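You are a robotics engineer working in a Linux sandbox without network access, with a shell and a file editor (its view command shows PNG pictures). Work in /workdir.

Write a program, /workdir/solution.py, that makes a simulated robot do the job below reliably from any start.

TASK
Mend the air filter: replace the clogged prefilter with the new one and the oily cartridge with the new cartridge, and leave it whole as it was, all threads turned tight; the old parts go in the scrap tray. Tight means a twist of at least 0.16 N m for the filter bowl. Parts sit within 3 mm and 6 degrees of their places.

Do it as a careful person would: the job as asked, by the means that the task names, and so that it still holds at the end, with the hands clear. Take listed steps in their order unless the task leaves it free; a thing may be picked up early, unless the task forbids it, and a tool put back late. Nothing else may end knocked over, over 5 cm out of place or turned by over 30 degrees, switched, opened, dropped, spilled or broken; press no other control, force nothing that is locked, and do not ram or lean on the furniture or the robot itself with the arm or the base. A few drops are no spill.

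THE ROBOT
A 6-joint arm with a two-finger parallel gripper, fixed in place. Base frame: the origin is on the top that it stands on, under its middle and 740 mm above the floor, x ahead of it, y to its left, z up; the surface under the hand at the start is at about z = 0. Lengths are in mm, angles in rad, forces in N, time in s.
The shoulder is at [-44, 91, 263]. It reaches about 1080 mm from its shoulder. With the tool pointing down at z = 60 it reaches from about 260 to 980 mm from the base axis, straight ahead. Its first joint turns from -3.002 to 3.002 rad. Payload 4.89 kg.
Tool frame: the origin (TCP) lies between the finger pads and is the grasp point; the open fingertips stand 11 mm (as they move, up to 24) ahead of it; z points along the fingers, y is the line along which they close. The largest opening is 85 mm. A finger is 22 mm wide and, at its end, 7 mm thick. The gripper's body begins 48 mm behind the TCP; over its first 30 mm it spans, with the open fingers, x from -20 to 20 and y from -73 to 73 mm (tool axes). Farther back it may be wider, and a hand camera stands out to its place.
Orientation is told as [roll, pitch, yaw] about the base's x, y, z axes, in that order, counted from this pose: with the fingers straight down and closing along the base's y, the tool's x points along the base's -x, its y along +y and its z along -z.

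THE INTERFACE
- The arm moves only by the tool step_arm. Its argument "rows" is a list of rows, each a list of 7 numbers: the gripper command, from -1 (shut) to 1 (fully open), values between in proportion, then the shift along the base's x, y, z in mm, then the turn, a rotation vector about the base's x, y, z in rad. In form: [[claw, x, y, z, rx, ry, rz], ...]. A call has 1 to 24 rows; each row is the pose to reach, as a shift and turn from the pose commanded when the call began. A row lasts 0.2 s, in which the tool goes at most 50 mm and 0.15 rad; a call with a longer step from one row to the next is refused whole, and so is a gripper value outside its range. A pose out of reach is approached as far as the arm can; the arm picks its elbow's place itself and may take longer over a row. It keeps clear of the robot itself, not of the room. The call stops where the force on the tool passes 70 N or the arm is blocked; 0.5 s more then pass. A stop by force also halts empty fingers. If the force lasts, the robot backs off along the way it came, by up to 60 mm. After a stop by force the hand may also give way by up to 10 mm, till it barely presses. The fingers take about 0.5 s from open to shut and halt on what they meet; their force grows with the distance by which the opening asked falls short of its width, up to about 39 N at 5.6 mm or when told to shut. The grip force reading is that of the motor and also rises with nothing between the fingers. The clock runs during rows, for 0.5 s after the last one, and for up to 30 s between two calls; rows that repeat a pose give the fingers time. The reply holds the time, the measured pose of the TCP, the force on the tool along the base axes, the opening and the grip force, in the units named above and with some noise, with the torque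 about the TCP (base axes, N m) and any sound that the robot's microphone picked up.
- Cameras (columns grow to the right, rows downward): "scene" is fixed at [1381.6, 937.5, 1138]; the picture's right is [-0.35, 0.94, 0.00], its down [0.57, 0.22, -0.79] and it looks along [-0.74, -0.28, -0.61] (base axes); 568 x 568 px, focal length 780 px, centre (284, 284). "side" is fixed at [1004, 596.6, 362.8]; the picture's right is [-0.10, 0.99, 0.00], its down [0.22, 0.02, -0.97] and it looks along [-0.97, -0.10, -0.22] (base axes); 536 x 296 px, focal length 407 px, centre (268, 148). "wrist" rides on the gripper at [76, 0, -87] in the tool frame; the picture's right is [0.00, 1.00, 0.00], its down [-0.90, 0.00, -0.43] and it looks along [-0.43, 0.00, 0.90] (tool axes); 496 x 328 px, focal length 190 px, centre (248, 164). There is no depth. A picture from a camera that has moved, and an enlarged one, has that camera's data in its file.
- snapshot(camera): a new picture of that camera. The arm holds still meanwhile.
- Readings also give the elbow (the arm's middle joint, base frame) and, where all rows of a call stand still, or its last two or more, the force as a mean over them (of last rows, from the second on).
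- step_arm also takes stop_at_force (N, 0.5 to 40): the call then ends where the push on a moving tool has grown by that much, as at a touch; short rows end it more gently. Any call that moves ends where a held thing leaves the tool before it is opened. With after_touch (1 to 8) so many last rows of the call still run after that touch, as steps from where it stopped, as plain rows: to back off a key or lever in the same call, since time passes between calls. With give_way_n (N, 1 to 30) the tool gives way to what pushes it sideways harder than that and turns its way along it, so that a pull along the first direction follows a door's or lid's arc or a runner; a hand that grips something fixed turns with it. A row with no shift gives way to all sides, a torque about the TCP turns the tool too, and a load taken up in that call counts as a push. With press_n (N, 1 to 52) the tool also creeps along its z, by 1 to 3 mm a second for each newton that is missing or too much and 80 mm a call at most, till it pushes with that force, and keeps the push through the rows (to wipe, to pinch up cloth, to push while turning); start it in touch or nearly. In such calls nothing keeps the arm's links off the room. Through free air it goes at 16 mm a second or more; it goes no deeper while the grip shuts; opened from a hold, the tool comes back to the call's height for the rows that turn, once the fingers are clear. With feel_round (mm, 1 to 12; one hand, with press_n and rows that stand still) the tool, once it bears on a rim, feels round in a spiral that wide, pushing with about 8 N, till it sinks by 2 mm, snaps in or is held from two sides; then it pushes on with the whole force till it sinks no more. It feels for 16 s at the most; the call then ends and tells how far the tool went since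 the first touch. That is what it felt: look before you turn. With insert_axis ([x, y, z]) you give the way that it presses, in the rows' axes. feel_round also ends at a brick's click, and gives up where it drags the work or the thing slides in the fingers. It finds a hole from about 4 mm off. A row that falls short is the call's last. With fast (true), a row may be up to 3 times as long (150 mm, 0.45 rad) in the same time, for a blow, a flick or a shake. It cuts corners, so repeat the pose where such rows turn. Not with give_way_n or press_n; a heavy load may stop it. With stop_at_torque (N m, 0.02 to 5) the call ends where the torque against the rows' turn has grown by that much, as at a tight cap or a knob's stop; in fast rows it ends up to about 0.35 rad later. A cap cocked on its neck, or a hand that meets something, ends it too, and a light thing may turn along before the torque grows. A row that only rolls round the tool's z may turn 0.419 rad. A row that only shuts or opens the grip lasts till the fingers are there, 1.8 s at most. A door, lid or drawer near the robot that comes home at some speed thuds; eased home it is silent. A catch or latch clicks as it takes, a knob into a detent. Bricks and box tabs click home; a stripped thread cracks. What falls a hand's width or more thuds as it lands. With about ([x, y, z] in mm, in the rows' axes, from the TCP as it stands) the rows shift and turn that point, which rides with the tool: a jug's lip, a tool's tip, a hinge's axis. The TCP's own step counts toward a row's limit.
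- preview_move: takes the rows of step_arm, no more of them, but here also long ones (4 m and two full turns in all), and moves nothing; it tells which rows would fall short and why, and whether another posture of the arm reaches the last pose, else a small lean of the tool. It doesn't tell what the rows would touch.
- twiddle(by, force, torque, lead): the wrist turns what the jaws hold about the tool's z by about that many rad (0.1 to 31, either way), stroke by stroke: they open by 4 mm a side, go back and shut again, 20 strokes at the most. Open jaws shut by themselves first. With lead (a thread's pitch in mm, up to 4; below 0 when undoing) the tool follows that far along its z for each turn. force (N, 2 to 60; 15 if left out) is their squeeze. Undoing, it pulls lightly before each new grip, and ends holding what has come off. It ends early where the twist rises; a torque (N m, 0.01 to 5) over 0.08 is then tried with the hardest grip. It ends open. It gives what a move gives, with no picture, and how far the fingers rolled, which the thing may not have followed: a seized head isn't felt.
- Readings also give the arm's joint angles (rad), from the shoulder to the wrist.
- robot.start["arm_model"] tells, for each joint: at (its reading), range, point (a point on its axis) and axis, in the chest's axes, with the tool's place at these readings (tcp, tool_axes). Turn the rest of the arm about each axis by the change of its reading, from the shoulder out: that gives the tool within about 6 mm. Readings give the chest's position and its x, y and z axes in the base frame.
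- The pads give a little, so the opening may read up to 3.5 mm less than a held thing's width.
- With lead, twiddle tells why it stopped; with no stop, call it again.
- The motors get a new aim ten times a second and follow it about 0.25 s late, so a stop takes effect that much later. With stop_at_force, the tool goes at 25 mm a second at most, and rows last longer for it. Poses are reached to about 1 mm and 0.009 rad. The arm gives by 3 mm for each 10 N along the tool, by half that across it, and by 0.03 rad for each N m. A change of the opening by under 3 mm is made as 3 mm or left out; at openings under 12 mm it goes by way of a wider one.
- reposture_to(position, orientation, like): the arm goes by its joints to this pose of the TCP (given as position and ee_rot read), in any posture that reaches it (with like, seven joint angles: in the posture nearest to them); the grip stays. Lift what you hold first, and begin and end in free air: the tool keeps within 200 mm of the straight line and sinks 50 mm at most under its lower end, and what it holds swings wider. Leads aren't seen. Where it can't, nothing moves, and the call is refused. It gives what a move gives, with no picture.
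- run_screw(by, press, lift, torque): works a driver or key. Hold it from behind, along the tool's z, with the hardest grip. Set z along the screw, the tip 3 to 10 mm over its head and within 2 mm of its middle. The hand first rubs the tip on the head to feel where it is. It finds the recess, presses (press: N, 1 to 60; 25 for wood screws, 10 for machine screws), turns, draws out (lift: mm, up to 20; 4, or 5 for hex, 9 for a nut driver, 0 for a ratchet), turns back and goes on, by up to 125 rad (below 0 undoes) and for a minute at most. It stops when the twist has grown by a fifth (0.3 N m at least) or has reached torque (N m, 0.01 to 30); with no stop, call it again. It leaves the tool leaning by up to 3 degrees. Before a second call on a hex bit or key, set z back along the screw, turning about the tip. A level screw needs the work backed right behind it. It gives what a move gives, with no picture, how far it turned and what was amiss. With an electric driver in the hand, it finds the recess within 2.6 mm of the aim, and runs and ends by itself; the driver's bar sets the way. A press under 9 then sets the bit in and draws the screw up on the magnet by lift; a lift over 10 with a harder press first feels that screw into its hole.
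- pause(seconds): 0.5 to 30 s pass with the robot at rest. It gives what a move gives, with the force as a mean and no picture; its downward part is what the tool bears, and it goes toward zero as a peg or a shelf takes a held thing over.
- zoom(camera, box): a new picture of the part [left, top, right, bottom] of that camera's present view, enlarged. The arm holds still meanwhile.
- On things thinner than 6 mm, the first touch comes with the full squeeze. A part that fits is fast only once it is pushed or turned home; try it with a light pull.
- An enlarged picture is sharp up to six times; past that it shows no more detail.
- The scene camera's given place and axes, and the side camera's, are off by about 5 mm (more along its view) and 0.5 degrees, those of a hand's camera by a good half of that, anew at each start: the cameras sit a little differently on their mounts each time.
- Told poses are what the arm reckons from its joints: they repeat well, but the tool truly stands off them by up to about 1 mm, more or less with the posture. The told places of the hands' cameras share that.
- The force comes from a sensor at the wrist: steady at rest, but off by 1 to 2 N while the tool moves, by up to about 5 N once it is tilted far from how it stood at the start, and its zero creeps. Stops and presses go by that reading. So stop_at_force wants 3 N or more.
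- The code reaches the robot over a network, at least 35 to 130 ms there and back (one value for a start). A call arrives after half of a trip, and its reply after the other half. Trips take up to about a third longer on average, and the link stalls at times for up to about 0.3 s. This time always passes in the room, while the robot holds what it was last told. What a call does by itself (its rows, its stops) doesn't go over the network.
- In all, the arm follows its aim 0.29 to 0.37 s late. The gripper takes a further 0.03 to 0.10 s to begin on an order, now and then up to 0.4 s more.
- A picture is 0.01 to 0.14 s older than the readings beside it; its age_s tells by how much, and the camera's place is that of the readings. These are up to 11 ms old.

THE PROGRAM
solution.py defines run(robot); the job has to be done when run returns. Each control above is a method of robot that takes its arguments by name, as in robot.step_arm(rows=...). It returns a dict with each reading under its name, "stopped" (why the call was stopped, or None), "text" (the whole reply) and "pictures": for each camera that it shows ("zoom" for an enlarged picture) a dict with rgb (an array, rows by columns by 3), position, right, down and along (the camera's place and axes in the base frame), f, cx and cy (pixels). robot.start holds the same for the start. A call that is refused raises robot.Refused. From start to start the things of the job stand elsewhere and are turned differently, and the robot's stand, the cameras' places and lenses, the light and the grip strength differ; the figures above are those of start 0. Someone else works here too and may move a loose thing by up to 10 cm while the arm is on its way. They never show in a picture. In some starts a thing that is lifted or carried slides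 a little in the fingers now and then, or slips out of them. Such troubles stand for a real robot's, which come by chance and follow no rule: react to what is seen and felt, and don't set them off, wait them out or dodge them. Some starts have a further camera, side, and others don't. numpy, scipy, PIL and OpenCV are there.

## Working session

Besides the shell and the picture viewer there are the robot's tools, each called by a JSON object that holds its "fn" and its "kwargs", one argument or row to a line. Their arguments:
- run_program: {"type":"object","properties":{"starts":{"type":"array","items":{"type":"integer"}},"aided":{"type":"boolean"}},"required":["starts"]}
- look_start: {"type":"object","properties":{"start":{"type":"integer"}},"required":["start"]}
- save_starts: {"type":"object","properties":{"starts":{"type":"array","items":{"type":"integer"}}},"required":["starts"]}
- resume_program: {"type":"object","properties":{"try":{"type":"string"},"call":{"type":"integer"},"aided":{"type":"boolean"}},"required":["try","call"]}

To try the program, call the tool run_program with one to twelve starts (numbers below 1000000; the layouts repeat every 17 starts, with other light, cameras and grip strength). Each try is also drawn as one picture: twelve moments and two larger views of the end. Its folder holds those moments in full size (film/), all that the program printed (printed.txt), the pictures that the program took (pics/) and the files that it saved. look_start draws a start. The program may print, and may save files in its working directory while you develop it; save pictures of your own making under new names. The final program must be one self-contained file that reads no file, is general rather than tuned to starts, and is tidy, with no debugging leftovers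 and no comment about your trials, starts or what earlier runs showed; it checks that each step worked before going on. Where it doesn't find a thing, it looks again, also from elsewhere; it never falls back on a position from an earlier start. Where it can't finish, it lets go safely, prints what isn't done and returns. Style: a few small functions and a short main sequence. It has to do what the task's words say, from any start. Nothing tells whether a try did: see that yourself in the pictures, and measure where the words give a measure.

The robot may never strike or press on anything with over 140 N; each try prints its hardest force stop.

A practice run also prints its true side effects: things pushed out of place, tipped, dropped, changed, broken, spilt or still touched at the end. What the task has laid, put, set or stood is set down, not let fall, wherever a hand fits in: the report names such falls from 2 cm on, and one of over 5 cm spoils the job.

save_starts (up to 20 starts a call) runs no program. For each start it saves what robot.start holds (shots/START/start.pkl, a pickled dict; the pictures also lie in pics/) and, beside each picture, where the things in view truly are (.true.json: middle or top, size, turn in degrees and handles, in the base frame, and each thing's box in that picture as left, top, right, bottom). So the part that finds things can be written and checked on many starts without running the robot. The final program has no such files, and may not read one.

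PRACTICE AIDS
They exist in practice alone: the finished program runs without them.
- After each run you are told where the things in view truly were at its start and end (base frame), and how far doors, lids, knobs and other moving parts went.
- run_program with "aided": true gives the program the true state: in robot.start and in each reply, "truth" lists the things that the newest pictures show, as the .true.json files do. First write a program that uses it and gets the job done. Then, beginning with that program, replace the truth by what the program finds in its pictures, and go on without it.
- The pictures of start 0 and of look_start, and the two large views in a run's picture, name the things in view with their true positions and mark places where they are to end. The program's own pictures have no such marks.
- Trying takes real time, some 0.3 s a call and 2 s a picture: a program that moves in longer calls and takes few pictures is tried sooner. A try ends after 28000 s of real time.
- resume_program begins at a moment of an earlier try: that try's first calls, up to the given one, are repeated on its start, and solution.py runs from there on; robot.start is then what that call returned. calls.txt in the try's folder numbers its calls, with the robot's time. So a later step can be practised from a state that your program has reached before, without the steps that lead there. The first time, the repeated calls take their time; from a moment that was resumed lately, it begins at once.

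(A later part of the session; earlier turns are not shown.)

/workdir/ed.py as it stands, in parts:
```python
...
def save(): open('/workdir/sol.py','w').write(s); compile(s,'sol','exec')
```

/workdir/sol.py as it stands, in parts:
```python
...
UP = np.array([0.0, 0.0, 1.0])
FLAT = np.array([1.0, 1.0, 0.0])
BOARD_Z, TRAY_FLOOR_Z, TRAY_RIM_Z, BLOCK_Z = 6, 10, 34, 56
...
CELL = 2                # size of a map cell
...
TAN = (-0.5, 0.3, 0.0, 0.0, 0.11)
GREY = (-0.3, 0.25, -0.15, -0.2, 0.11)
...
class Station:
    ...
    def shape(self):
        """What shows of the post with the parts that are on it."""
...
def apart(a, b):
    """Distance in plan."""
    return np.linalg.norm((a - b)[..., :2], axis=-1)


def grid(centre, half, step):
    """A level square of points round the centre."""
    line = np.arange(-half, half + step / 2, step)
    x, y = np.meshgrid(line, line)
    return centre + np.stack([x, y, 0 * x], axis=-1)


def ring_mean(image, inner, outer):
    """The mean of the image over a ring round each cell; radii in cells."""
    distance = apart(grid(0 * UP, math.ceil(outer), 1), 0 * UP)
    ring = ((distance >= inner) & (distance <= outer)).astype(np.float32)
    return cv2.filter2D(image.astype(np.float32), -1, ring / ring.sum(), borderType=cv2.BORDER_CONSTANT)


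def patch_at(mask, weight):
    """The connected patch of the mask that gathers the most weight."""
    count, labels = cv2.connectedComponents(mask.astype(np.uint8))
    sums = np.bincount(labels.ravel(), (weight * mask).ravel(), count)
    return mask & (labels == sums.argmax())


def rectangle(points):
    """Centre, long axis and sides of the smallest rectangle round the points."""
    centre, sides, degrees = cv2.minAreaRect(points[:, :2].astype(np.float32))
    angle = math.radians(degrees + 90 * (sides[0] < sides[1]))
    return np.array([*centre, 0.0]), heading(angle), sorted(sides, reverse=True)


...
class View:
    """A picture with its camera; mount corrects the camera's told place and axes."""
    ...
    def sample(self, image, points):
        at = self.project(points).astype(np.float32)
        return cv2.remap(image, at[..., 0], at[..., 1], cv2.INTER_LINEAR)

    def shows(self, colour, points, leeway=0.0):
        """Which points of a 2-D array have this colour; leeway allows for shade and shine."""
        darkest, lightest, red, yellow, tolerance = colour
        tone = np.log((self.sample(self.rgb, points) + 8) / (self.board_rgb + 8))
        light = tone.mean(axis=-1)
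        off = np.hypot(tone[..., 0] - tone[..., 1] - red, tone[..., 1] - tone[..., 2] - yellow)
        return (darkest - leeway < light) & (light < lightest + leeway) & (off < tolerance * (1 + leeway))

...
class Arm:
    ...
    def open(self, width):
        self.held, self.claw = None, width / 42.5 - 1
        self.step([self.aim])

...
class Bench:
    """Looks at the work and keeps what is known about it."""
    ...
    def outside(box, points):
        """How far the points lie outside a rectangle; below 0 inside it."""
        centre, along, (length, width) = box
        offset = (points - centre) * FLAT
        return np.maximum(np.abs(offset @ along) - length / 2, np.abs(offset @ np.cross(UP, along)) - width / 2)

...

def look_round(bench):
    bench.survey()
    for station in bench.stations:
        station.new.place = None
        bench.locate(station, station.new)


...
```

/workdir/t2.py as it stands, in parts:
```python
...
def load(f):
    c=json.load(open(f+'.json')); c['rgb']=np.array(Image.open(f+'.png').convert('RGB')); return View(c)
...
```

{"fn": "run_program", "kwargs": {
  "starts": [78,79,80,81,82,83,84,85,86,87,88,89],
  "aided": false
}}

```text
start 78: the program ran to its end; ended at 912 s after 515 calls; force stops 0; side effects: none; picture: runs/041_start78/film.png
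truly, at the start (base frame, mm): new prefilter middle [576.0, -376.0, 23.0], turned 3.0 degrees; new cartridge middle [500.0, -336.0, 23.0], turned -144.0 degrees; baffle middle [392.0, -213.0, 107.0], turned 180.0 degrees; filter bowl middle [392.0, -213.0, 104.0], turned 180.0 degrees; baffle middle [308.0, -213.0, 107.0], turned 180.0 degrees; filter bowl middle [308.0, -213.0, 104.0], turned 180.0 degrees; clogged prefilter middle [392.0, -213.0, 82.0], turned 180.0 degrees; oily cartridge middle [308.0, -213.0, 82.0], turned 180.0 degrees; f scrap top [135.0, -323.0, 10.0], turned 180.0 degrees; filter head middle [350.0, -213.0, 57.0], turned 180.0 degrees; air filter board middle [350.0, -258.0, 3.0], turned 180.0 degrees
truly, at the end (base frame, mm): new prefilter middle [392.0, -217.0, 82.0], turned -112.0 degrees; new cartridge middle [308.0, -215.0, 82.0], turned -87.0 degrees; baffle middle [393.0, -216.0, 107.0], turned 179.0 degrees; filter bowl middle [393.0, -216.0, 104.0], turned -58.0 degrees; baffle middle [309.0, -215.0, 107.0], turned 166.0 degrees; filter bowl middle [309.0, -215.0, 104.0], turned 168.0 degrees; clogged prefilter middle [162.0, -322.0, 27.0], turned 180.0 degrees; oily cartridge middle [119.0, -323.0, 27.0], turned 0.0 degrees; f scrap top [135.0, -324.0, 10.0], turned 180.0 degrees; filter head middle [351.0, -215.0, 57.0], turned 179.0 degrees; air filter board middle [351.0, -259.0, 3.0], turned 180.0 degrees; scrap tray middle [135.0, -324.0, 20.0], turned 180.0 degrees; air filter leaflet middle [322.0, -523.0, 133.0], turned 177.0 degrees

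start 79: the program ran to its end; ended at 1003 s after 816 calls; force stops 0; side effects: none; picture: runs/041_start79/film.png
truly, at the start (base frame, mm): new prefilter middle [432.0, -294.0, 23.0], turned 161.0 degrees; new cartridge middle [430.0, -422.0, 23.0], turned -174.0 degrees; baffle middle [263.0, -508.0, 107.0], turned -90.0 degrees; filter bowl middle [263.0, -508.0, 104.0], turned -90.0 degrees; baffle middle [263.0, -592.0, 107.0], turned -90.0 degrees; filter bowl middle [263.0, -592.0, 104.0], turned -90.0 degrees; clogged prefilter middle [263.0, -508.0, 82.0], turned -90.0 degrees; oily cartridge middle [263.0, -592.0, 82.0], turned -90.0 degrees; f scrap top [373.0, -765.0, 10.0], turned -90.0 degrees; filter head middle [263.0, -550.0, 57.0], turned -90.0 degrees; air filter board middle [308.0, -550.0, 3.0], turned -90.0 degrees
truly, at the end (base frame, mm): new prefilter middle [264.0, -509.0, 82.0], turned 74.0 degrees; new cartridge middle [264.0, -593.0, 82.0], turned -71.0 degrees; baffle middle [264.0, -509.0, 107.0], turned -97.0 degrees; filter bowl middle [264.0, -509.0, 104.0], turned -175.0 degrees; baffle middle [271.0, -692.0, 13.0], turned -46.0 degrees; filter bowl middle [264.0, -347.0, 54.0], turned 11.0 degrees; clogged prefilter middle [371.0, -783.0, 27.0], turned -90.0 degrees; oily cartridge middle [370.0, -740.0, 27.0], turned 95.0 degrees; f scrap top [374.0, -765.0, 10.0], turned -90.0 degrees; filter head middle [264.0, -551.0, 57.0], turned -90.0 degrees; air filter board middle [308.0, -550.0, 3.0], turned -90.0 degrees; air filter leaflet middle [575.0, -552.0, 133.0], turned -92.0 degrees
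Trying again: the baffle slipped out of the fingers.
Trying again: the baffle was not found.
Trying again: the baffle was not found.
Trying again: the baffle was not found.
Trying again: the baffle was not found.
Stopped, because the baffle was not found. Not done: replace the cartridge.

start 80: the program ran to its end; ended at 885 s after 528 calls; force stops 0; side effects: none; picture: runs/041_start80/film.png
truly, at the start (base frame, mm): new prefilter middle [98.0, 365.0, 23.0], turned -78.0 degrees; new cartridge middle [33.0, 548.0, 23.0], turned -153.0 degrees; baffle middle [173.0, 474.0, 107.0], turned 45.0 degrees; filter bowl middle [173.0, 474.0, 104.0], turned 45.0 degrees; baffle middle [233.0, 534.0, 107.0], turned 45.0 degrees; filter bowl middle [233.0, 534.0, 104.0], turned 45.0 degrees; clogged prefilter middle [173.0, 474.0, 82.0], turned 45.0 degrees; oily cartridge middle [233.0, 534.0, 82.0], turned 45.0 degrees; f scrap top [277.0, 734.0, 10.0], turned 45.0 degrees; filter head middle [203.0, 504.0, 57.0], turned 45.0 degrees; air filter board middle [171.0, 536.0, 3.0], turned 45.0 degrees; scrap tray middle [277.0, 734.0, 20.0], turned 45.0 degrees; air filter leaflet middle [20.0, 756.0, 133.0], turned 44.0 degrees
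truly, at the end (base frame, mm): new prefilter middle [174.0, 476.0, 82.0], turned -101.0 degrees; new cartridge middle [233.0, 536.0, 82.0], turned -7.0 degrees; baffle middle [174.0, 476.0, 107.0], turned 42.0 degrees; filter bowl middle [174.0, 476.0, 104.0], turned -48.0 degrees; baffle middle [233.0, 536.0, 107.0], turned 45.0 degrees; filter bowl middle [233.0, 536.0, 104.0], turned 132.0 degrees; clogged prefilter middle [261.0, 714.0, 27.0], turned 45.0 degrees; oily cartridge middle [293.0, 746.0, 27.0], turned -123.0 degrees; f scrap top [277.0, 735.0, 10.0], turned 45.0 degrees; filter head middle [204.0, 506.0, 57.0], turned 45.0 degrees; air filter board middle [171.0, 537.0, 3.0], turned 45.0 degrees; scrap tray middle [277.0, 735.0, 20.0], turned 45.0 degrees; air filter leaflet middle [20.0, 756.0, 133.0], turned 44.0 degrees
Trying again: the baffle is not where it was.

start 81: the program ran to its end; ended at 897 s after 511 calls; force stops 0; side effects: none; picture: runs/041_start81/film.png
truly, at the start (base frame, mm): new prefilter middle [646.0, -272.0, 23.0], turned -40.0 degrees; new cartridge middle [352.0, -354.0, 23.0], turned 69.0 degrees; baffle middle [392.0, -213.0, 107.0], turned 180.0 degrees; filter bowl middle [392.0, -213.0, 104.0], turned 180.0 degrees; baffle middle [308.0, -213.0, 107.0], turned 180.0 degrees; filter bowl middle [308.0, -213.0, 104.0], turned 180.0 degrees; clogged prefilter middle [392.0, -213.0, 82.0], turned 180.0 degrees; oily cartridge middle [308.0, -213.0, 82.0], turned 180.0 degrees; f scrap top [135.0, -323.0, 10.0], turned 180.0 degrees; filter head middle [350.0, -213.0, 57.0], turned 180.0 degrees; air filter board middle [350.0, -258.0, 3.0], turned 180.0 degrees; pad box middle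 [855.0, -173.0, 14.0], turned -92.0 degrees
truly, at the end (base frame, mm): new prefilter middle [393.0, -215.0, 82.0], turned 128.0 degrees; new cartridge middle [310.0, -214.0, 82.0], turned 137.0 degrees; baffle middle [394.0, -215.0, 107.0], turned 179.0 degrees; filter bowl middle [394.0, -215.0, 104.0], turned -51.0 degrees; baffle middle [310.0, -213.0, 107.0], turned 179.0 degrees; filter bowl middle [310.0, -213.0, 104.0], turned 167.0 degrees; clogged prefilter middle [162.0, -321.0, 27.0], turned 179.0 degrees; oily cartridge middle [119.0, -322.0, 27.0], turned -1.0 degrees; f scrap top [136.0, -324.0, 10.0], turned 180.0 degrees; filter head middle [352.0, -214.0, 57.0], turned 179.0 degrees; air filter board middle [351.0, -259.0, 3.0], turned 180.0 degrees; scrap tray middle [136.0, -324.0, 20.0], turned 180.0 degrees; air filter leaflet middle [321.0, -525.0, 133.0], turned 178.0 degrees

start 82: the program ran to its end; ended at 918 s after 504 calls; force stops 0; side effects: none; picture: runs/041_start82/film.png
truly, at the start (base frame, mm): new prefilter middle [106.0, 399.0, 23.0], turned -131.0 degrees; new cartridge middle [122.0, 558.0, 23.0], turned -144.0 degrees; baffle middle [173.0, 475.0, 107.0], turned 45.0 degrees; filter bowl middle [173.0, 475.0, 104.0], turned 45.0 degrees; baffle middle [233.0, 534.0, 107.0], turned 45.0 degrees; filter bowl middle [233.0, 534.0, 104.0], turned 45.0 degrees; clogged prefilter middle [173.0, 475.0, 82.0], turned 45.0 degrees; oily cartridge middle [233.0, 534.0, 82.0], turned 45.0 degrees; f scrap top [277.0, 734.0, 10.0], turned 45.0 degrees; filter head middle [203.0, 504.0, 57.0], turned 45.0 degrees; air filter board middle [171.0, 536.0, 3.0], turned 45.0 degrees
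truly, at the end (base frame, mm): new prefilter middle [173.0, 474.0, 82.0], turned -132.0 degrees; new cartridge middle [233.0, 534.0, 82.0], turned 113.0 degrees; baffle middle [173.0, 474.0, 107.0], turned 53.0 degrees; filter bowl middle [173.0, 474.0, 104.0], turned -49.0 degrees; baffle middle [233.0, 534.0, 107.0], turned 45.0 degrees; filter bowl middle [233.0, 534.0, 104.0], turned 134.0 degrees; clogged prefilter middle [260.0, 714.0, 27.0], turned 60.0 degrees; oily cartridge middle [291.0, 743.0, 27.0], turned -135.0 degrees; f scrap top [277.0, 734.0, 10.0], turned 45.0 degrees; filter head middle [203.0, 504.0, 57.0], turned 45.0 degrees; air filter board middle [171.0, 536.0, 3.0], turned 45.0 degrees; scrap tray middle [277.0, 734.0, 20.0], turned 45.0 degrees; air filter leaflet middle [7.0, 753.0, 133.0], turned 45.0 degrees

start 83: the program ran to its end; ended at 921 s after 525 calls; force stops 0; side effects: none; picture: runs/041_start83/film.png
truly, at the start (base frame, mm): new prefilter middle [33.0, 375.0, 23.0], turned 151.0 degrees; new cartridge middle [47.0, 530.0, 23.0], turned 107.0 degrees; baffle middle [173.0, 475.0, 107.0], turned 45.0 degrees; filter bowl middle [173.0, 475.0, 104.0], turned 45.0 degrees; baffle middle [233.0, 534.0, 107.0], turned 45.0 degrees; filter bowl middle [233.0, 534.0, 104.0], turned 45.0 degrees; clogged prefilter middle [173.0, 475.0, 82.0], turned 45.0 degrees; oily cartridge middle [233.0, 534.0, 82.0], turned 45.0 degrees; f scrap top [277.0, 734.0, 10.0], turned 45.0 degrees; air filter leaflet middle [52.0, 793.0, 133.0], turned 42.0 degrees; air filter board middle [171.0, 536.0, 3.0], turned 45.0 degrees; filter head middle [203.0, 504.0, 57.0], turned 45.0 degrees
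truly, at the end (base frame, mm): new prefilter middle [174.0, 475.0, 82.0], turned 128.0 degrees; new cartridge middle [234.0, 534.0, 82.0], turned -70.0 degrees; baffle middle [174.0, 475.0, 107.0], turned 45.0 degrees; filter bowl middle [174.0, 475.0, 104.0], turned -49.0 degrees; baffle middle [234.0, 534.0, 107.0], turned 45.0 degrees; filter bowl middle [234.0, 534.0, 104.0], turned 10.0 degrees; clogged prefilter middle [260.0, 715.0, 27.0], turned 45.0 degrees; oily cartridge middle [291.0, 746.0, 27.0], turned -135.0 degrees; f scrap top [278.0, 734.0, 10.0], turned 45.0 degrees; filter head middle [204.0, 505.0, 57.0], turned 45.0 degrees; air filter board middle [172.0, 536.0, 3.0], turned 45.0 degrees; scrap tray middle [278.0, 734.0, 20.0], turned 45.0 degrees; air filter leaflet middle [52.0, 793.0, 133.0], turned 42.0 degrees

start 84: the program ran to its end; ended at 894 s after 507 calls; force stops 0; side effects: none; picture: runs/041_start84/film.png
truly, at the start (base frame, mm): new prefilter middle [121.0, 392.0, 23.0], turned -29.0 degrees; new cartridge middle [30.0, 406.0, 23.0], turned 128.0 degrees; baffle middle [173.0, 474.0, 107.0], turned 45.0 degrees; filter bowl middle [173.0, 474.0, 104.0], turned 45.0 degrees; baffle middle [233.0, 534.0, 107.0], turned 45.0 degrees; filter bowl middle [233.0, 534.0, 104.0], turned 45.0 degrees; clogged prefilter middle [173.0, 474.0, 82.0], turned 45.0 degrees; oily cartridge middle [233.0, 534.0, 82.0], turned 45.0 degrees; f scrap top [277.0, 734.0, 10.0], turned 45.0 degrees
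truly, at the end (base frame, mm): new prefilter middle [175.0, 474.0, 82.0], turned -41.0 degrees; new cartridge middle [235.0, 534.0, 82.0], turned -85.0 degrees; baffle middle [175.0, 475.0, 107.0], turned 45.0 degrees; filter bowl middle [175.0, 475.0, 104.0], turned -49.0 degrees; baffle middle [235.0, 534.0, 107.0], turned 46.0 degrees; filter bowl middle [235.0, 534.0, 104.0], turned 134.0 degrees; clogged prefilter middle [261.0, 713.0, 27.0], turned 45.0 degrees; oily cartridge middle [292.0, 745.0, 27.0], turned -135.0 degrees; f scrap top [278.0, 734.0, 10.0], turned 45.0 degrees; filter head middle [205.0, 504.0, 57.0], turned 45.0 degrees; air filter board middle [172.0, 536.0, 3.0], turned 45.0 degrees; scrap tray middle [278.0, 734.0, 20.0], turned 45.0 degrees; air filter leaflet middle [-22.0, 718.0, 133.0], turned 42.0 degrees

start 85: the program ran to its end; ended at 911 s after 514 calls; force stops 0; side effects: none; picture: runs/041_start85/film.png
truly, at the start (base frame, mm): new prefilter middle [1.0, 368.0, 23.0], turned -68.0 degrees; new cartridge middle [146.0, 616.0, 23.0], turned -91.0 degrees; baffle middle [173.0, 474.0, 107.0], turned 45.0 degrees; filter bowl middle [173.0, 474.0, 104.0], turned 45.0 degrees; baffle middle [233.0, 534.0, 107.0], turned 45.0 degrees; filter bowl middle [233.0, 534.0, 104.0], turned 45.0 degrees; clogged prefilter middle [173.0, 474.0, 82.0], turned 45.0 degrees; oily cartridge middle [233.0, 534.0, 82.0], turned 45.0 degrees; f scrap top [277.0, 734.0, 10.0], turned 45.0 degrees; air filter leaflet middle [-41.0, 712.0, 133.0], turned 45.0 degrees; filter head middle [203.0, 504.0, 57.0], turned 45.0 degrees; air filter board middle [171.0, 536.0, 3.0], turned 45.0 degrees
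truly, at the end (base frame, mm): new prefilter middle [172.0, 474.0, 82.0], turned -103.0 degrees; new cartridge middle [232.0, 533.0, 82.0], turned 66.0 degrees; baffle middle [172.0, 474.0, 107.0], turned 45.0 degrees; filter bowl middle [172.0, 474.0, 104.0], turned -47.0 degrees; baffle middle [232.0, 533.0, 107.0], turned 45.0 degrees; filter bowl middle [232.0, 533.0, 104.0], turned 134.0 degrees; clogged prefilter middle [259.0, 714.0, 27.0], turned 46.0 degrees; oily cartridge middle [291.0, 745.0, 27.0], turned -137.0 degrees; f scrap top [277.0, 734.0, 10.0], turned 45.0 degrees; filter head middle [202.0, 504.0, 57.0], turned 45.0 degrees; air filter board middle [171.0, 536.0, 3.0], turned 45.0 degrees; scrap tray middle [277.0, 734.0, 20.0], turned 45.0 degrees; air filter leaflet middle [-41.0, 712.0, 133.0], turned 45.0 degrees

start 86: the program ran to its end; ended at 1001 s after 544 calls; force stops 0; side effects: none; picture: runs/041_start86/film.png
truly, at the start (base frame, mm): new prefilter middle [93.0, 412.0, 23.0], turned 158.0 degrees; new cartridge middle [53.0, 435.0, 23.0], turned -126.0 degrees; baffle middle [173.0, 475.0, 107.0], turned 45.0 degrees; filter bowl middle [173.0, 475.0, 104.0], turned 45.0 degrees; baffle middle [233.0, 534.0, 107.0], turned 45.0 degrees; filter bowl middle [233.0, 534.0, 104.0], turned 45.0 degrees; clogged prefilter middle [173.0, 475.0, 82.0], turned 45.0 degrees; oily cartridge middle [233.0, 534.0, 82.0], turned 45.0 degrees; f scrap top [277.0, 734.0, 10.0], turned 45.0 degrees; air filter leaflet middle [-75.0, 660.0, 133.0], turned 47.0 degrees; air filter board middle [171.0, 536.0, 3.0], turned 45.0 degrees; filter head middle [203.0, 504.0, 57.0], turned 45.0 degrees; scrap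 tray middle [277.0, 734.0, 20.0], turned 45.0 degrees
truly, at the end (base frame, mm): new prefilter middle [172.0, 474.0, 82.0], turned -168.0 degrees; new cartridge middle [233.0, 533.0, 82.0], turned 7.0 degrees; baffle middle [173.0, 474.0, 107.0], turned 45.0 degrees; filter bowl middle [173.0, 474.0, 104.0], turned -52.0 degrees; baffle middle [232.0, 533.0, 107.0], turned 55.0 degrees; filter bowl middle [416.0, 569.0, 27.0], turned 5.0 degrees; clogged prefilter middle [261.0, 712.0, 27.0], turned 45.0 degrees; oily cartridge middle [292.0, 744.0, 27.0], turned -134.0 degrees; f scrap top [277.0, 734.0, 10.0], turned 45.0 degrees; filter head middle [202.0, 503.0, 57.0], turned 45.0 degrees; air filter board middle [171.0, 536.0, 3.0], turned 45.0 degrees; scrap tray middle [277.0, 734.0, 20.0], turned 45.0 degrees
Trying again: the new cartridge slipped out of the fingers.
Trying again: the bowl slipped out of the fingers.
Trying again: the hand cannot get at the bowl.
Trying again: the hand cannot get at the bowl.
Trying again: the hand cannot get at the bowl.
Trying again: the hand cannot get at the bowl.
Stopped, because the hand cannot get at the bowl. Not done: replace the cartridge.

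start 87: the program ran to its end; ended at 939 s after 543 calls; force stops 0; side effects: none; picture: runs/041_start87/film.png
truly, at the start (base frame, mm): new prefilter middle [443.0, -296.0, 23.0], turned 140.0 degrees; new cartridge middle [381.0, -477.0, 23.0], turned 18.0 degrees; baffle middle [263.0, -508.0, 107.0], turned -90.0 degrees; filter bowl middle [263.0, -508.0, 104.0], turned -90.0 degrees; baffle middle [263.0, -592.0, 107.0], turned -90.0 degrees; filter bowl middle [263.0, -592.0, 104.0], turned -90.0 degrees; clogged prefilter middle [263.0, -508.0, 82.0], turned -90.0 degrees; oily cartridge middle [263.0, -592.0, 82.0], turned -90.0 degrees; f scrap top [373.0, -765.0, 10.0], turned -90.0 degrees
truly, at the end (base frame, mm): new prefilter middle [264.0, -510.0, 82.0], turned 50.0 degrees; new cartridge middle [263.0, -594.0, 82.0], turned 171.0 degrees; baffle middle [264.0, -510.0, 107.0], turned -90.0 degrees; filter bowl middle [264.0, -510.0, 104.0], turned -173.0 degrees; baffle middle [263.0, -594.0, 107.0], turned -90.0 degrees; filter bowl middle [263.0, -594.0, 104.0], turned -124.0 degrees; clogged prefilter middle [370.0, -783.0, 27.0], turned -89.0 degrees; oily cartridge middle [370.0, -740.0, 27.0], turned 95.0 degrees; f scrap top [373.0, -766.0, 10.0], turned -90.0 degrees; filter head middle [263.0, -552.0, 57.0], turned -90.0 degrees; air filter board middle [308.0, -551.0, 3.0], turned -90.0 degrees; scrap tray middle [373.0, -766.0, 20.0], turned -90.0 degrees; air filter leaflet middle [569.0, -551.0, 133.0], turned -90.0 degrees

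start 88: the program ran to its end; ended at 858 s after 513 calls; force stops 0; side effects: none; picture: runs/041_start88/film.png
truly, at the start (base frame, mm): new prefilter middle [84.0, 364.0, 23.0], turned 95.0 degrees; new cartridge middle [16.0, 532.0, 23.0], turned 174.0 degrees; baffle middle [173.0, 474.0, 107.0], turned 45.0 degrees; filter bowl middle [173.0, 474.0, 104.0], turned 45.0 degrees; baffle middle [233.0, 534.0, 107.0], turned 45.0 degrees; filter bowl middle [233.0, 534.0, 104.0], turned 45.0 degrees; clogged prefilter middle [173.0, 474.0, 82.0], turned 45.0 degrees; oily cartridge middle [233.0, 534.0, 82.0], turned 45.0 degrees; f scrap top [277.0, 734.0, 10.0], turned 45.0 degrees
truly, at the end (base frame, mm): new prefilter middle [172.0, 475.0, 82.0], turned 62.0 degrees; new cartridge middle [232.0, 533.0, 82.0], turned -22.0 degrees; baffle middle [173.0, 474.0, 107.0], turned 44.0 degrees; filter bowl middle [173.0, 474.0, 104.0], turned -48.0 degrees; baffle middle [232.0, 534.0, 107.0], turned 45.0 degrees; filter bowl middle [232.0, 534.0, 104.0], turned 137.0 degrees; clogged prefilter middle [259.0, 713.0, 27.0], turned 45.0 degrees; oily cartridge middle [290.0, 745.0, 27.0], turned -135.0 degrees; f scrap top [277.0, 734.0, 10.0], turned 45.0 degrees; filter head middle [202.0, 504.0, 57.0], turned 45.0 degrees; air filter board middle [171.0, 536.0, 3.0], turned 45.0 degrees; scrap tray middle [277.0, 734.0, 20.0], turned 45.0 degrees; air filter leaflet middle [-3.0, 737.0, 133.0], turned 43.0 degrees

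start 89: the program ran to its end; ended at 882 s after 513 calls; force stops 0; side effects: none; picture: runs/041_start89/film.png
truly, at the start (base frame, mm): new prefilter middle [64.0, 355.0, 23.0], turned 68.0 degrees; new cartridge middle [-74.0, 477.0, 23.0], turned 148.0 degrees; baffle middle [173.0, 475.0, 107.0], turned 45.0 degrees; filter bowl middle [173.0, 475.0, 104.0], turned 45.0 degrees; baffle middle [233.0, 534.0, 107.0], turned 45.0 degrees; filter bowl middle [233.0, 534.0, 104.0], turned 45.0 degrees; clogged prefilter middle [173.0, 475.0, 82.0], turned 45.0 degrees; oily cartridge middle [233.0, 534.0, 82.0], turned 45.0 degrees; f scrap top [277.0, 734.0, 10.0], turned 45.0 degrees; filter head middle [203.0, 504.0, 57.0], turned 45.0 degrees; air filter board middle [171.0, 536.0, 3.0], turned 45.0 degrees
truly, at the end (base frame, mm): new prefilter middle [175.0, 476.0, 82.0], turned 45.0 degrees; new cartridge middle [235.0, 535.0, 82.0], turned -99.0 degrees; baffle middle [175.0, 476.0, 107.0], turned 44.0 degrees; filter bowl middle [175.0, 476.0, 104.0], turned -49.0 degrees; baffle middle [235.0, 535.0, 107.0], turned 45.0 degrees; filter bowl middle [235.0, 535.0, 104.0], turned 133.0 degrees; clogged prefilter middle [261.0, 715.0, 27.0], turned 45.0 degrees; oily cartridge middle [292.0, 746.0, 27.0], turned -135.0 degrees; f scrap top [278.0, 735.0, 10.0], turned 45.0 degrees; filter head middle [205.0, 506.0, 57.0], turned 45.0 degrees; air filter board middle [172.0, 537.0, 3.0], turned 45.0 degrees; scrap tray middle [278.0, 735.0, 20.0], turned 45.0 degrees; air filter leaflet middle [-1.0, 751.0, 133.0], turned 45.0 degrees
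```

```bash
cd /workdir; ls runs/041_start79 runs/041_start79/film; ls runs/041_start79/pics | wc -l; grep -n "" runs/041_start79/calls.txt | sed -n 380,440p | cut -c1-200
```

```text
runs/041_start79:
calls.txt
film
film.png
pics
printed.txt
solution.py

runs/041_start79/film:
00_0s.png
01_34s.png
02_75s.png
03_114s.png
04_171s.png
05_245s.png
06_341s.png
07_470s.png
08_649s.png
09_765s.png
10_894s.png
11_1003s.png
688
380:380 616.4 s step_arm
381:381 617.4 s step_arm
382:382 622.1 s step_arm
383:383 623.6 s step_arm
384:384 623.7 s zoom
385:385 625.5 s step_arm
386:386 627.0 s step_arm
387:387 628.1 s step_arm
388:388 629.2 s step_arm
389:389 630.2 s step_arm
390:390 631.3 s step_arm
391:391 631.5 s preview_move
392:392 633.4 s step_arm
393:393 638.1 s step_arm
394:394 640.2 s step_arm
395:395 640.3 s snapshot
396:396 641.8 s step_arm
397:397 646.5 s step_arm
398:398 649.0 s step_arm
399:399 651.9 s step_arm
400:400 653.1 s step_arm
401:401 656.0 s step_arm
402:402 657.0 s step_arm
403:403 661.8 s step_arm
404:404 663.9 s step_arm
405:405 663.9 s zoom
406:406 665.7 s step_arm
407:407 667.8 s step_arm
408:408 669.5 s step_arm
409:409 670.6 s step_arm
410:410 671.6 s step_arm
411:411 671.8 s preview_move
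412:412 674.0 s step_arm
413:413 678.7 s step_arm
414:414 680.4 s step_arm
415:415 680.5 s snapshot
416:416 682.0 s step_arm
417:417 686.7 s step_arm
418:418 689.0 s step_arm
419:419 691.9 s step_arm
420:420 693.0 s step_arm
421:421 695.9 s step_arm
422:422 697.0 s step_arm
423:423 697.1 s preview_move
424:424 700.4 s step_arm
425:425 700.5 s zoom
426:426 702.5 s step_arm
427:427 702.6 s zoom
428:428 704.1 s step_arm
429:429 706.5 s step_arm
430:430 708.0 s step_arm
431:431 708.1 s zoom
432:432 711.0 s step_arm
433:433 714.9 s step_arm
434:434 715.0 s zoom
435:435 715.2 s zoom
436:436 716.9 s step_arm
437:437 721.6 s step_arm
438:438 725.9 s step_arm
439:439 727.0 s step_arm
440:440 729.3 s step_arm
```

View /workdir/runs/041_start79/film.png

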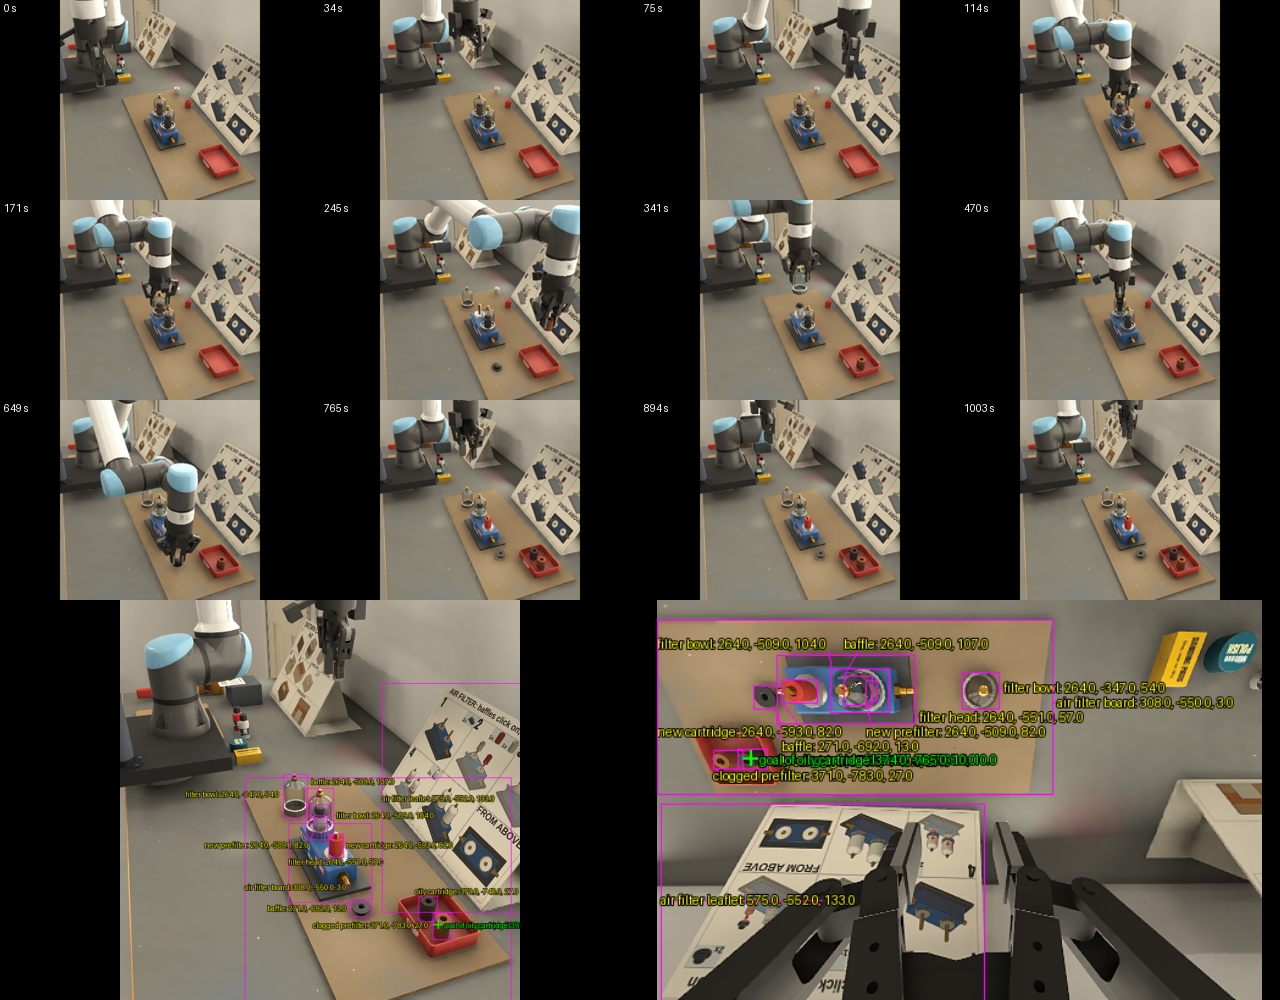

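View /workdir/runs/041_start86/film.png

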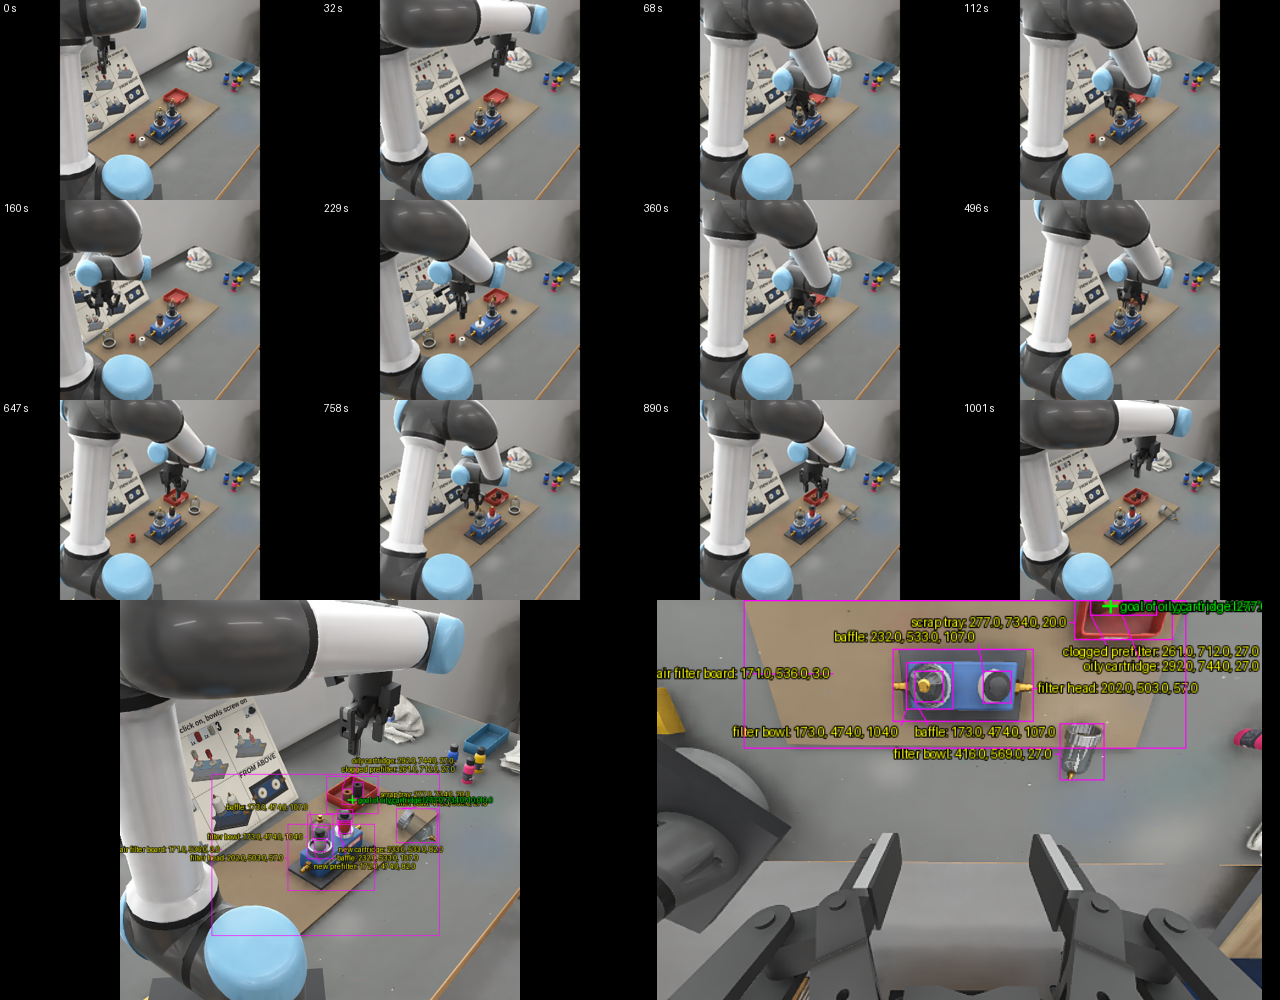

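```bash
cd /workdir && sed -n 440,475p runs/041_start79/calls.txt | tr '\n' ';'; echo; ls runs/041_start79/pics | grep png | sed -n 60,110p | tr '\n' ' '; echo; cat runs/041_start79/printed.txt; cat show.py; cat ed.py
```

```text
440 729.3 s step_arm;441 730.2 s step_arm;442 730.4 s preview_move;443 735.0 s step_arm;444 737.1 s step_arm;445 737.2 s zoom;446 739.4 s step_arm;447 739.5 s zoom;448 741.0 s step_arm;449 742.9 s step_arm;450 744.0 s step_arm;451 744.0 s zoom;452 745.7 s step_arm;453 747.6 s step_arm;454 752.3 s step_arm;455 754.3 s step_arm;456 755.6 s step_arm;457 755.7 s zoom;458 755.9 s zoom;459 756.0 s preview_move;460 759.5 s step_arm;461 759.6 s snapshot;462 759.9 s zoom;463 760.0 s zoom;464 760.2 s zoom;465 760.4 s preview_move;466 765.0 s step_arm;467 766.9 s step_arm;468 767.0 s snapshot;469 767.3 s zoom;470 767.4 s zoom;471 767.6 s zoom;472 767.8 s preview_move;473 769.3 s step_arm;474 769.4 s snapshot;475 769.6 s zoom;
210_zoom.png 214_zoom.png 218_zoom.png 219_zoom.png 229_zoom.png 231_zoom.png 235_zoom.png 239_zoom.png 240_zoom.png 251_zoom.png 253_zoom.png 257_zoom.png 260_zoom.png 261_zoom.png 357_wrist.png 361_wrist.png 364_wrist.png 369_wrist.png 370_zoom.png 373_zoom.png 419_wrist.png 430_zoom.png 441_wrist.png 452_zoom.png 462_wrist.png 473_zoom.png 475_zoom.png 479_zoom.png 482_zoom.png 483_zoom.png 494_zoom.png 496_zoom.png 500_zoom.png 506_zoom.png 507_zoom.png 510_wrist.png 511_zoom.png 512_zoom.png 513_zoom.png 518_wrist.png 519_zoom.png 520_zoom.png 521_zoom.png 524_wrist.png 525_zoom.png 526_zoom.png 527_zoom.png 528_zoom.png 529_zoom.png 530_zoom.png 534_wrist.png 
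Trying again: the baffle slipped out of the fingers.
Trying again: the baffle was not found.
Trying again: the baffle was not found.
Trying again: the baffle was not found.
Trying again: the baffle was not found.
Stopped, because the baffle was not found. Not done: replace the cartridge.
import sys,pickle; from sol import *
from PIL import Image
L={r['n']:r for r in pickle.load(open(f'runs/{sys.argv[1]}/log.pkl','rb'))}; ims=[]
for n in sys.argv[2:]:
    r=L[int(n)]; im=np.ascontiguousarray(r['pic']['rgb'][:328,:496].copy())
    if 'shape' in r:
        v=View(r['pic'],r['mount'],r['board']); ax=r['args'][0][0] if r['args'][0] else r['args'][1].get('axis',UP)
        if 'eye' in r: v.eye,v.axes=r['eye'],r['axes']
        for q in v.project(outline(r['shape'],v,r['foot'],ax)[0]).round().astype(int):
            if 0<=q[0]<496 and 0<=q[1]<328: im[q[1],q[0]]=(0,255,0)
    cv2.putText(im,n+' %.2f'%r.get('score',0),(5,15),0,.5,(255,255,0)); ims.append(im)
c=min(3,len(ims)); ims+=[ims[0]*0]*(-len(ims)%c)
Image.fromarray(np.vstack([np.hstack(ims[i:i+c]) for i in range(0,len(ims),c)])).save('/tmp/a.png')
s=open('/workdir/sol.py').read()
def rep(a,b):
    global s
    assert s.count(a)==1,(s.count(a),a)
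    s=s.replace(a,b)
def between(a,b,new):
    global s
    i=s.index(a); j=s.index(b,i); s=s[:i]+new+s[j:]
def save(): open('/workdir/sol.py','w').write(s); compile(s,'sol','exec')
```

```bash
cd /workdir && cat dev.py | sed -n 8,16p; grep -l "slipped" runs/*/printed.txt | while read f; do if ! grep -q FORCED $f; then echo $f: $(grep slipped $f | tr '\n' ' '); fi; done; du -sh runs; df -h /workdir | tail -1; nproc
```

```text
    fs=[f.name for f in traceback.extract_stack() if f.filename.endswith('sol.py') and f.name not in('step','move','<genexpr>','attempt','run')]
    return '>'.join(fs)
ST=dict(n=0,truth=[],pics=[],t=0)
DROPS=[]; NDROP=0; SEED=0; WHERE=('rise>go',); WHAT=('bowl',); AMONG=4; ROWS=(5,7)
HALF=0
PLAN=[('bowl',2)]*4+[('new prefilter',1)]*3+[('bowl',1),('clogged prefilter',1),('baffle',1),('baffle',2)]
class Done(Exception): pass
class Proxy:
    def __init__(s,r): s.r=r; s.start=r.start; s.Refused=r.Refused
runs/018_start25/printed.txt: 365 Trying again: the baffle slipped out of the fingers.
runs/022_start35/printed.txt: 410 Trying again: the bowl slipped out of the fingers.
runs/022_start36/printed.txt: 457 Trying again: the bowl slipped out of the fingers.
runs/025_start32/printed.txt: 161 Trying again: the baffle slipped out of the fingers.
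runs/028_start59/printed.txt: Trying again: the bowl slipped out of the fingers.
runs/028_start60/printed.txt: Trying again: the baffle slipped out of the fingers.
runs/029_start59/printed.txt: 79 Trying again: the bowl slipped out of the fingers.
runs/036_start71/printed.txt: 175 Trying again: the bowl slipped out of the fingers.
runs/036_start74/printed.txt: 370 Trying again: the new cartridge slipped out of the fingers.
runs/041_start79/printed.txt: Trying again: the baffle slipped out of the fingers.
runs/041_start86/printed.txt: Trying again: the new cartridge slipped out of the fingers. Trying again: the bowl slipped out of the fingers.
8.0G	runs
/dev/vda        252G  9.4G   72G  12% /
2
```

```bash
cd /workdir && python - <<'E'
from PIL import Image
fs=['500_zoom','506_zoom','510_wrist','511_zoom','512_zoom','513_zoom','518_wrist','519_zoom','520_zoom']
W=Image.new('RGB',(496*3,328*3))
for i,f in enumerate(fs):
    im=Image.open(f'runs/041_start79/pics/{f}.png'); W.paste(im.resize((496,328)),(496*(i%3),328*(i//3)))
W.save('/tmp/a.png')
E
for r in 018_start25 022_start35 022_start36 025_start32 029_start59 036_start71 036_start74; do f=runs/$r/out.txt; [ -f $f ] && { echo $r; grep -B2 "slipped" $f | cut -c1-230; }; done
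```

```text
018_start25
364 S mount>sight_held foot [ 79.33 544.36   6.  ] moved [ 0.3  -0.35] score 0.36 ('baffle', array([0.33, 0.36]), 0)
365 M mount>sight_post>travel>rise>go 9  t 598.4 [79.4, 544.5, 131.8] [0.005, 0.002, 1.377] F [-0.6, 0.7, -1.2] T -0.02 w 0.0 j -0.093 STOP stopped in row 6: the held thing left the tool; the commanded pose is   
365 SAY Trying again: the baffle slipped out of the fingers.
022_start35
409 S mount>sight_held foot [151.56 617.36   6.  ] moved [0.   0.25] score 0.66 ('filter bowl', array([0.56, 0.36]), 0)
410 M mount>sight_post>travel>rise>go 11  t 709.5 [151.8, 616.3, 186.6] [0.0, 0.0, 1.18] F [1.0, 0.2, -0.8] T 0.0 w 0.0 j 0.028 STOP stopped in row 7: the held thing left the tool; the commanded pose is   
410 SAY Trying again: the bowl slipped out of the fingers.
022_start36
456 S mount>sight_held foot [ 379.7  -590.87    6.  ] moved [0.25 0.05] score 0.65 ('filter bowl', array([-0.3 ,  1.13]), 0)
457 M mount>sight_post>travel>rise>go 11  t 770.9 [379.7, -590.7, 152.1] [0.002, -0.003, -1.375] F [0.3, 0.6, -0.7] T -0.02 w 0.0 j 0.098 STOP stopped in row 5: the held thing left the tool; the commanded pose is   
457 SAY Trying again: the bowl slipped out of the fingers.
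025_start32
160 S mount>sight_held foot [ -7.87 455.32   6.  ] moved [ 0.55 -0.2 ] score 0.34 ('baffle', array([0.13, 0.32]), 0)
161 M mount>sight_post>travel>rise>go 11  t 257.6 [-8.2, 455.5, 192.1] [-0.001, -0.002, 1.375] F [1.2, -0.2, -0.2] T 0.0 w 0.0 j 0.051 STOP stopped in row 9: the held thing left the tool; the commanded pose is  thud 
161 SAY Trying again: the baffle slipped out of the fingers.
029_start59
77 M put_aside>pick_up>take_from_post>unscrew>pull_test 2  t 124.2 [173.4, 475.2, 123.9] [-0.002, 0.002, -2.377] F [-0.3, -0.4, -0.5] T 0.0 w 46.0 j -2.848   
79 M put_aside>park>pose_over>travel>rise>go 8  t 126.0 [172.8, 474.2, 221.4] [0.003, 0.002, -2.377] F [-0.2, -0.5, -0.4] T 0.0 w 31.5 j -2.845 STOP stopped in row 6: the held thing left the tool; the commanded pose is   
79 SAY Trying again: the bowl slipped out of the fingers.
036_start71
174 S mount>sight_held foot [-15.31 418.81   6.  ] moved [-0.25  0.1 ] score 0.61 ('filter bowl', array([-0.31, -0.19]), 0)
175 M mount>sight_post>travel>rise>go 11  t 283.9 [-15.3, 417.9, 177.9] [0.0, -0.004, 1.372] F [0.1, 0.1, -0.8] T 0.01 w 0.0 j 0.056 STOP stopped in row 6: the held thing left the tool; the commanded pose is   
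175 SAY Trying again: the bowl slipped out of the fingers.
036_start74
369 S mount>sight_held foot [ 355.21 -366.44    6.  ] moved [0.35 0.35] score 0.41 ('new cartridge', array([0.21, 0.56]), 0)
370 M mount>sight_post>travel>rise>go 11  t 641.3 [354.8, -366.6, 198.1] [0.002, -0.003, -1.178] F [0.2, 0.4, -0.4] T 0.02 w 0.0 j -0.005 STOP stopped in row 11: the held thing left the tool; the commanded pose is thud 
370 SAY Trying again: the new cartridge slipped out of the fingers.
```

View /tmp/a.png

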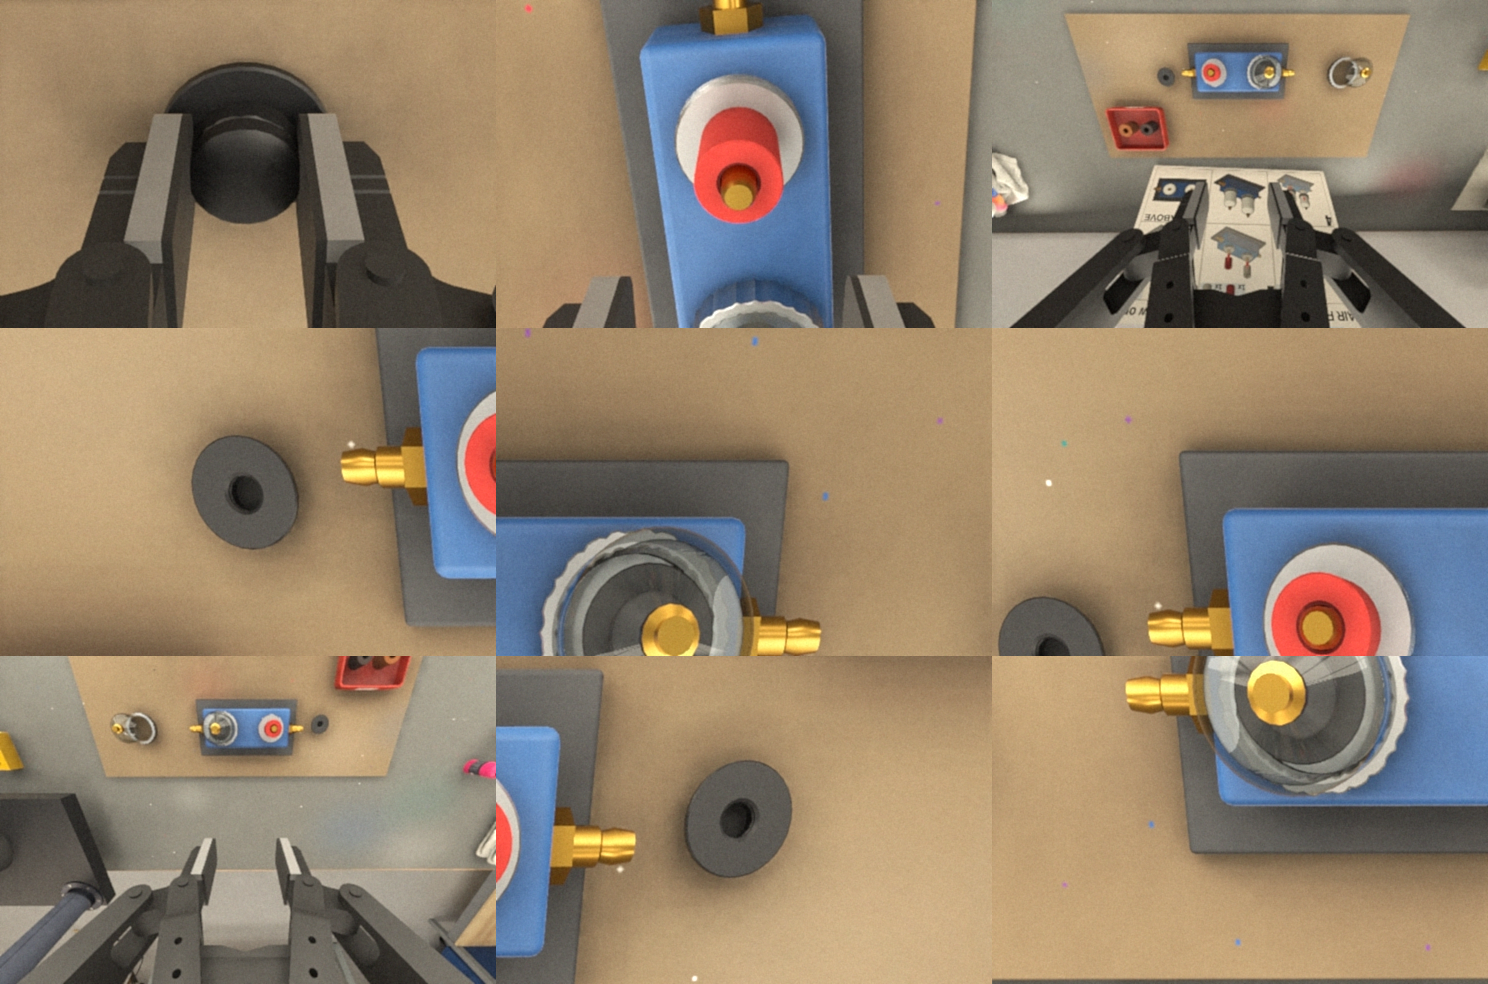

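```bash
cd /workdir && cat > /tmp/gm.py <<'E'
import sys,pickle,glob; sys.path.insert(0,'/workdir')
from sol import *
from PIL import Image
ims=[]
for d in sorted(glob.glob('runs/036_start*')):
    L=pickle.load(open(d+'/log.pkl','rb'))
    S=[r for r in L if 'mount' in r and r['tag'].startswith('look_round')][0]
    ov=[r for r in L if 'survey' in r['tag']][:2]
    head=[t for r in L[:12] for t in (r['truth'] or []) if t['name']=='filter head'][0]
    c=np.array(head['centre'])*FLAT
    cells=grid(c,500,CELL); bare=np.zeros(cells.shape[:2],bool); table=bare.copy(); rgb=None
    for r in ov:
        v=View(r['pic'],S['mount'],S['board'])
        bare|=ring_mean(v.shows(TAN,cells+BOARD_Z*UP),0,2)>.5
        table|=ring_mean(v.shows(GREY,cells),0,4)>.5
        s=v.sample(v.rgb,cells); rgb=s if rgb is None else np.maximum(rgb,s)
    free=patch_at(bare,apart(cells,c)<130); board=rectangle(cells[free])
    on=Bench.outside(board,cells)<10
    im=rgb.copy(); im[~(table|on)]=im[~(table|on)]*.5+[120,0,120]
    ims.append(cv2.resize(im.clip(0,255).astype(np.uint8),(375,375)))
Image.fromarray(np.vstack([np.hstack(ims[i:i+4]) for i in range(0,12,4)])).save('/tmp/a.png')
E
python /tmp/gm.py
```

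```text
(no output)
```

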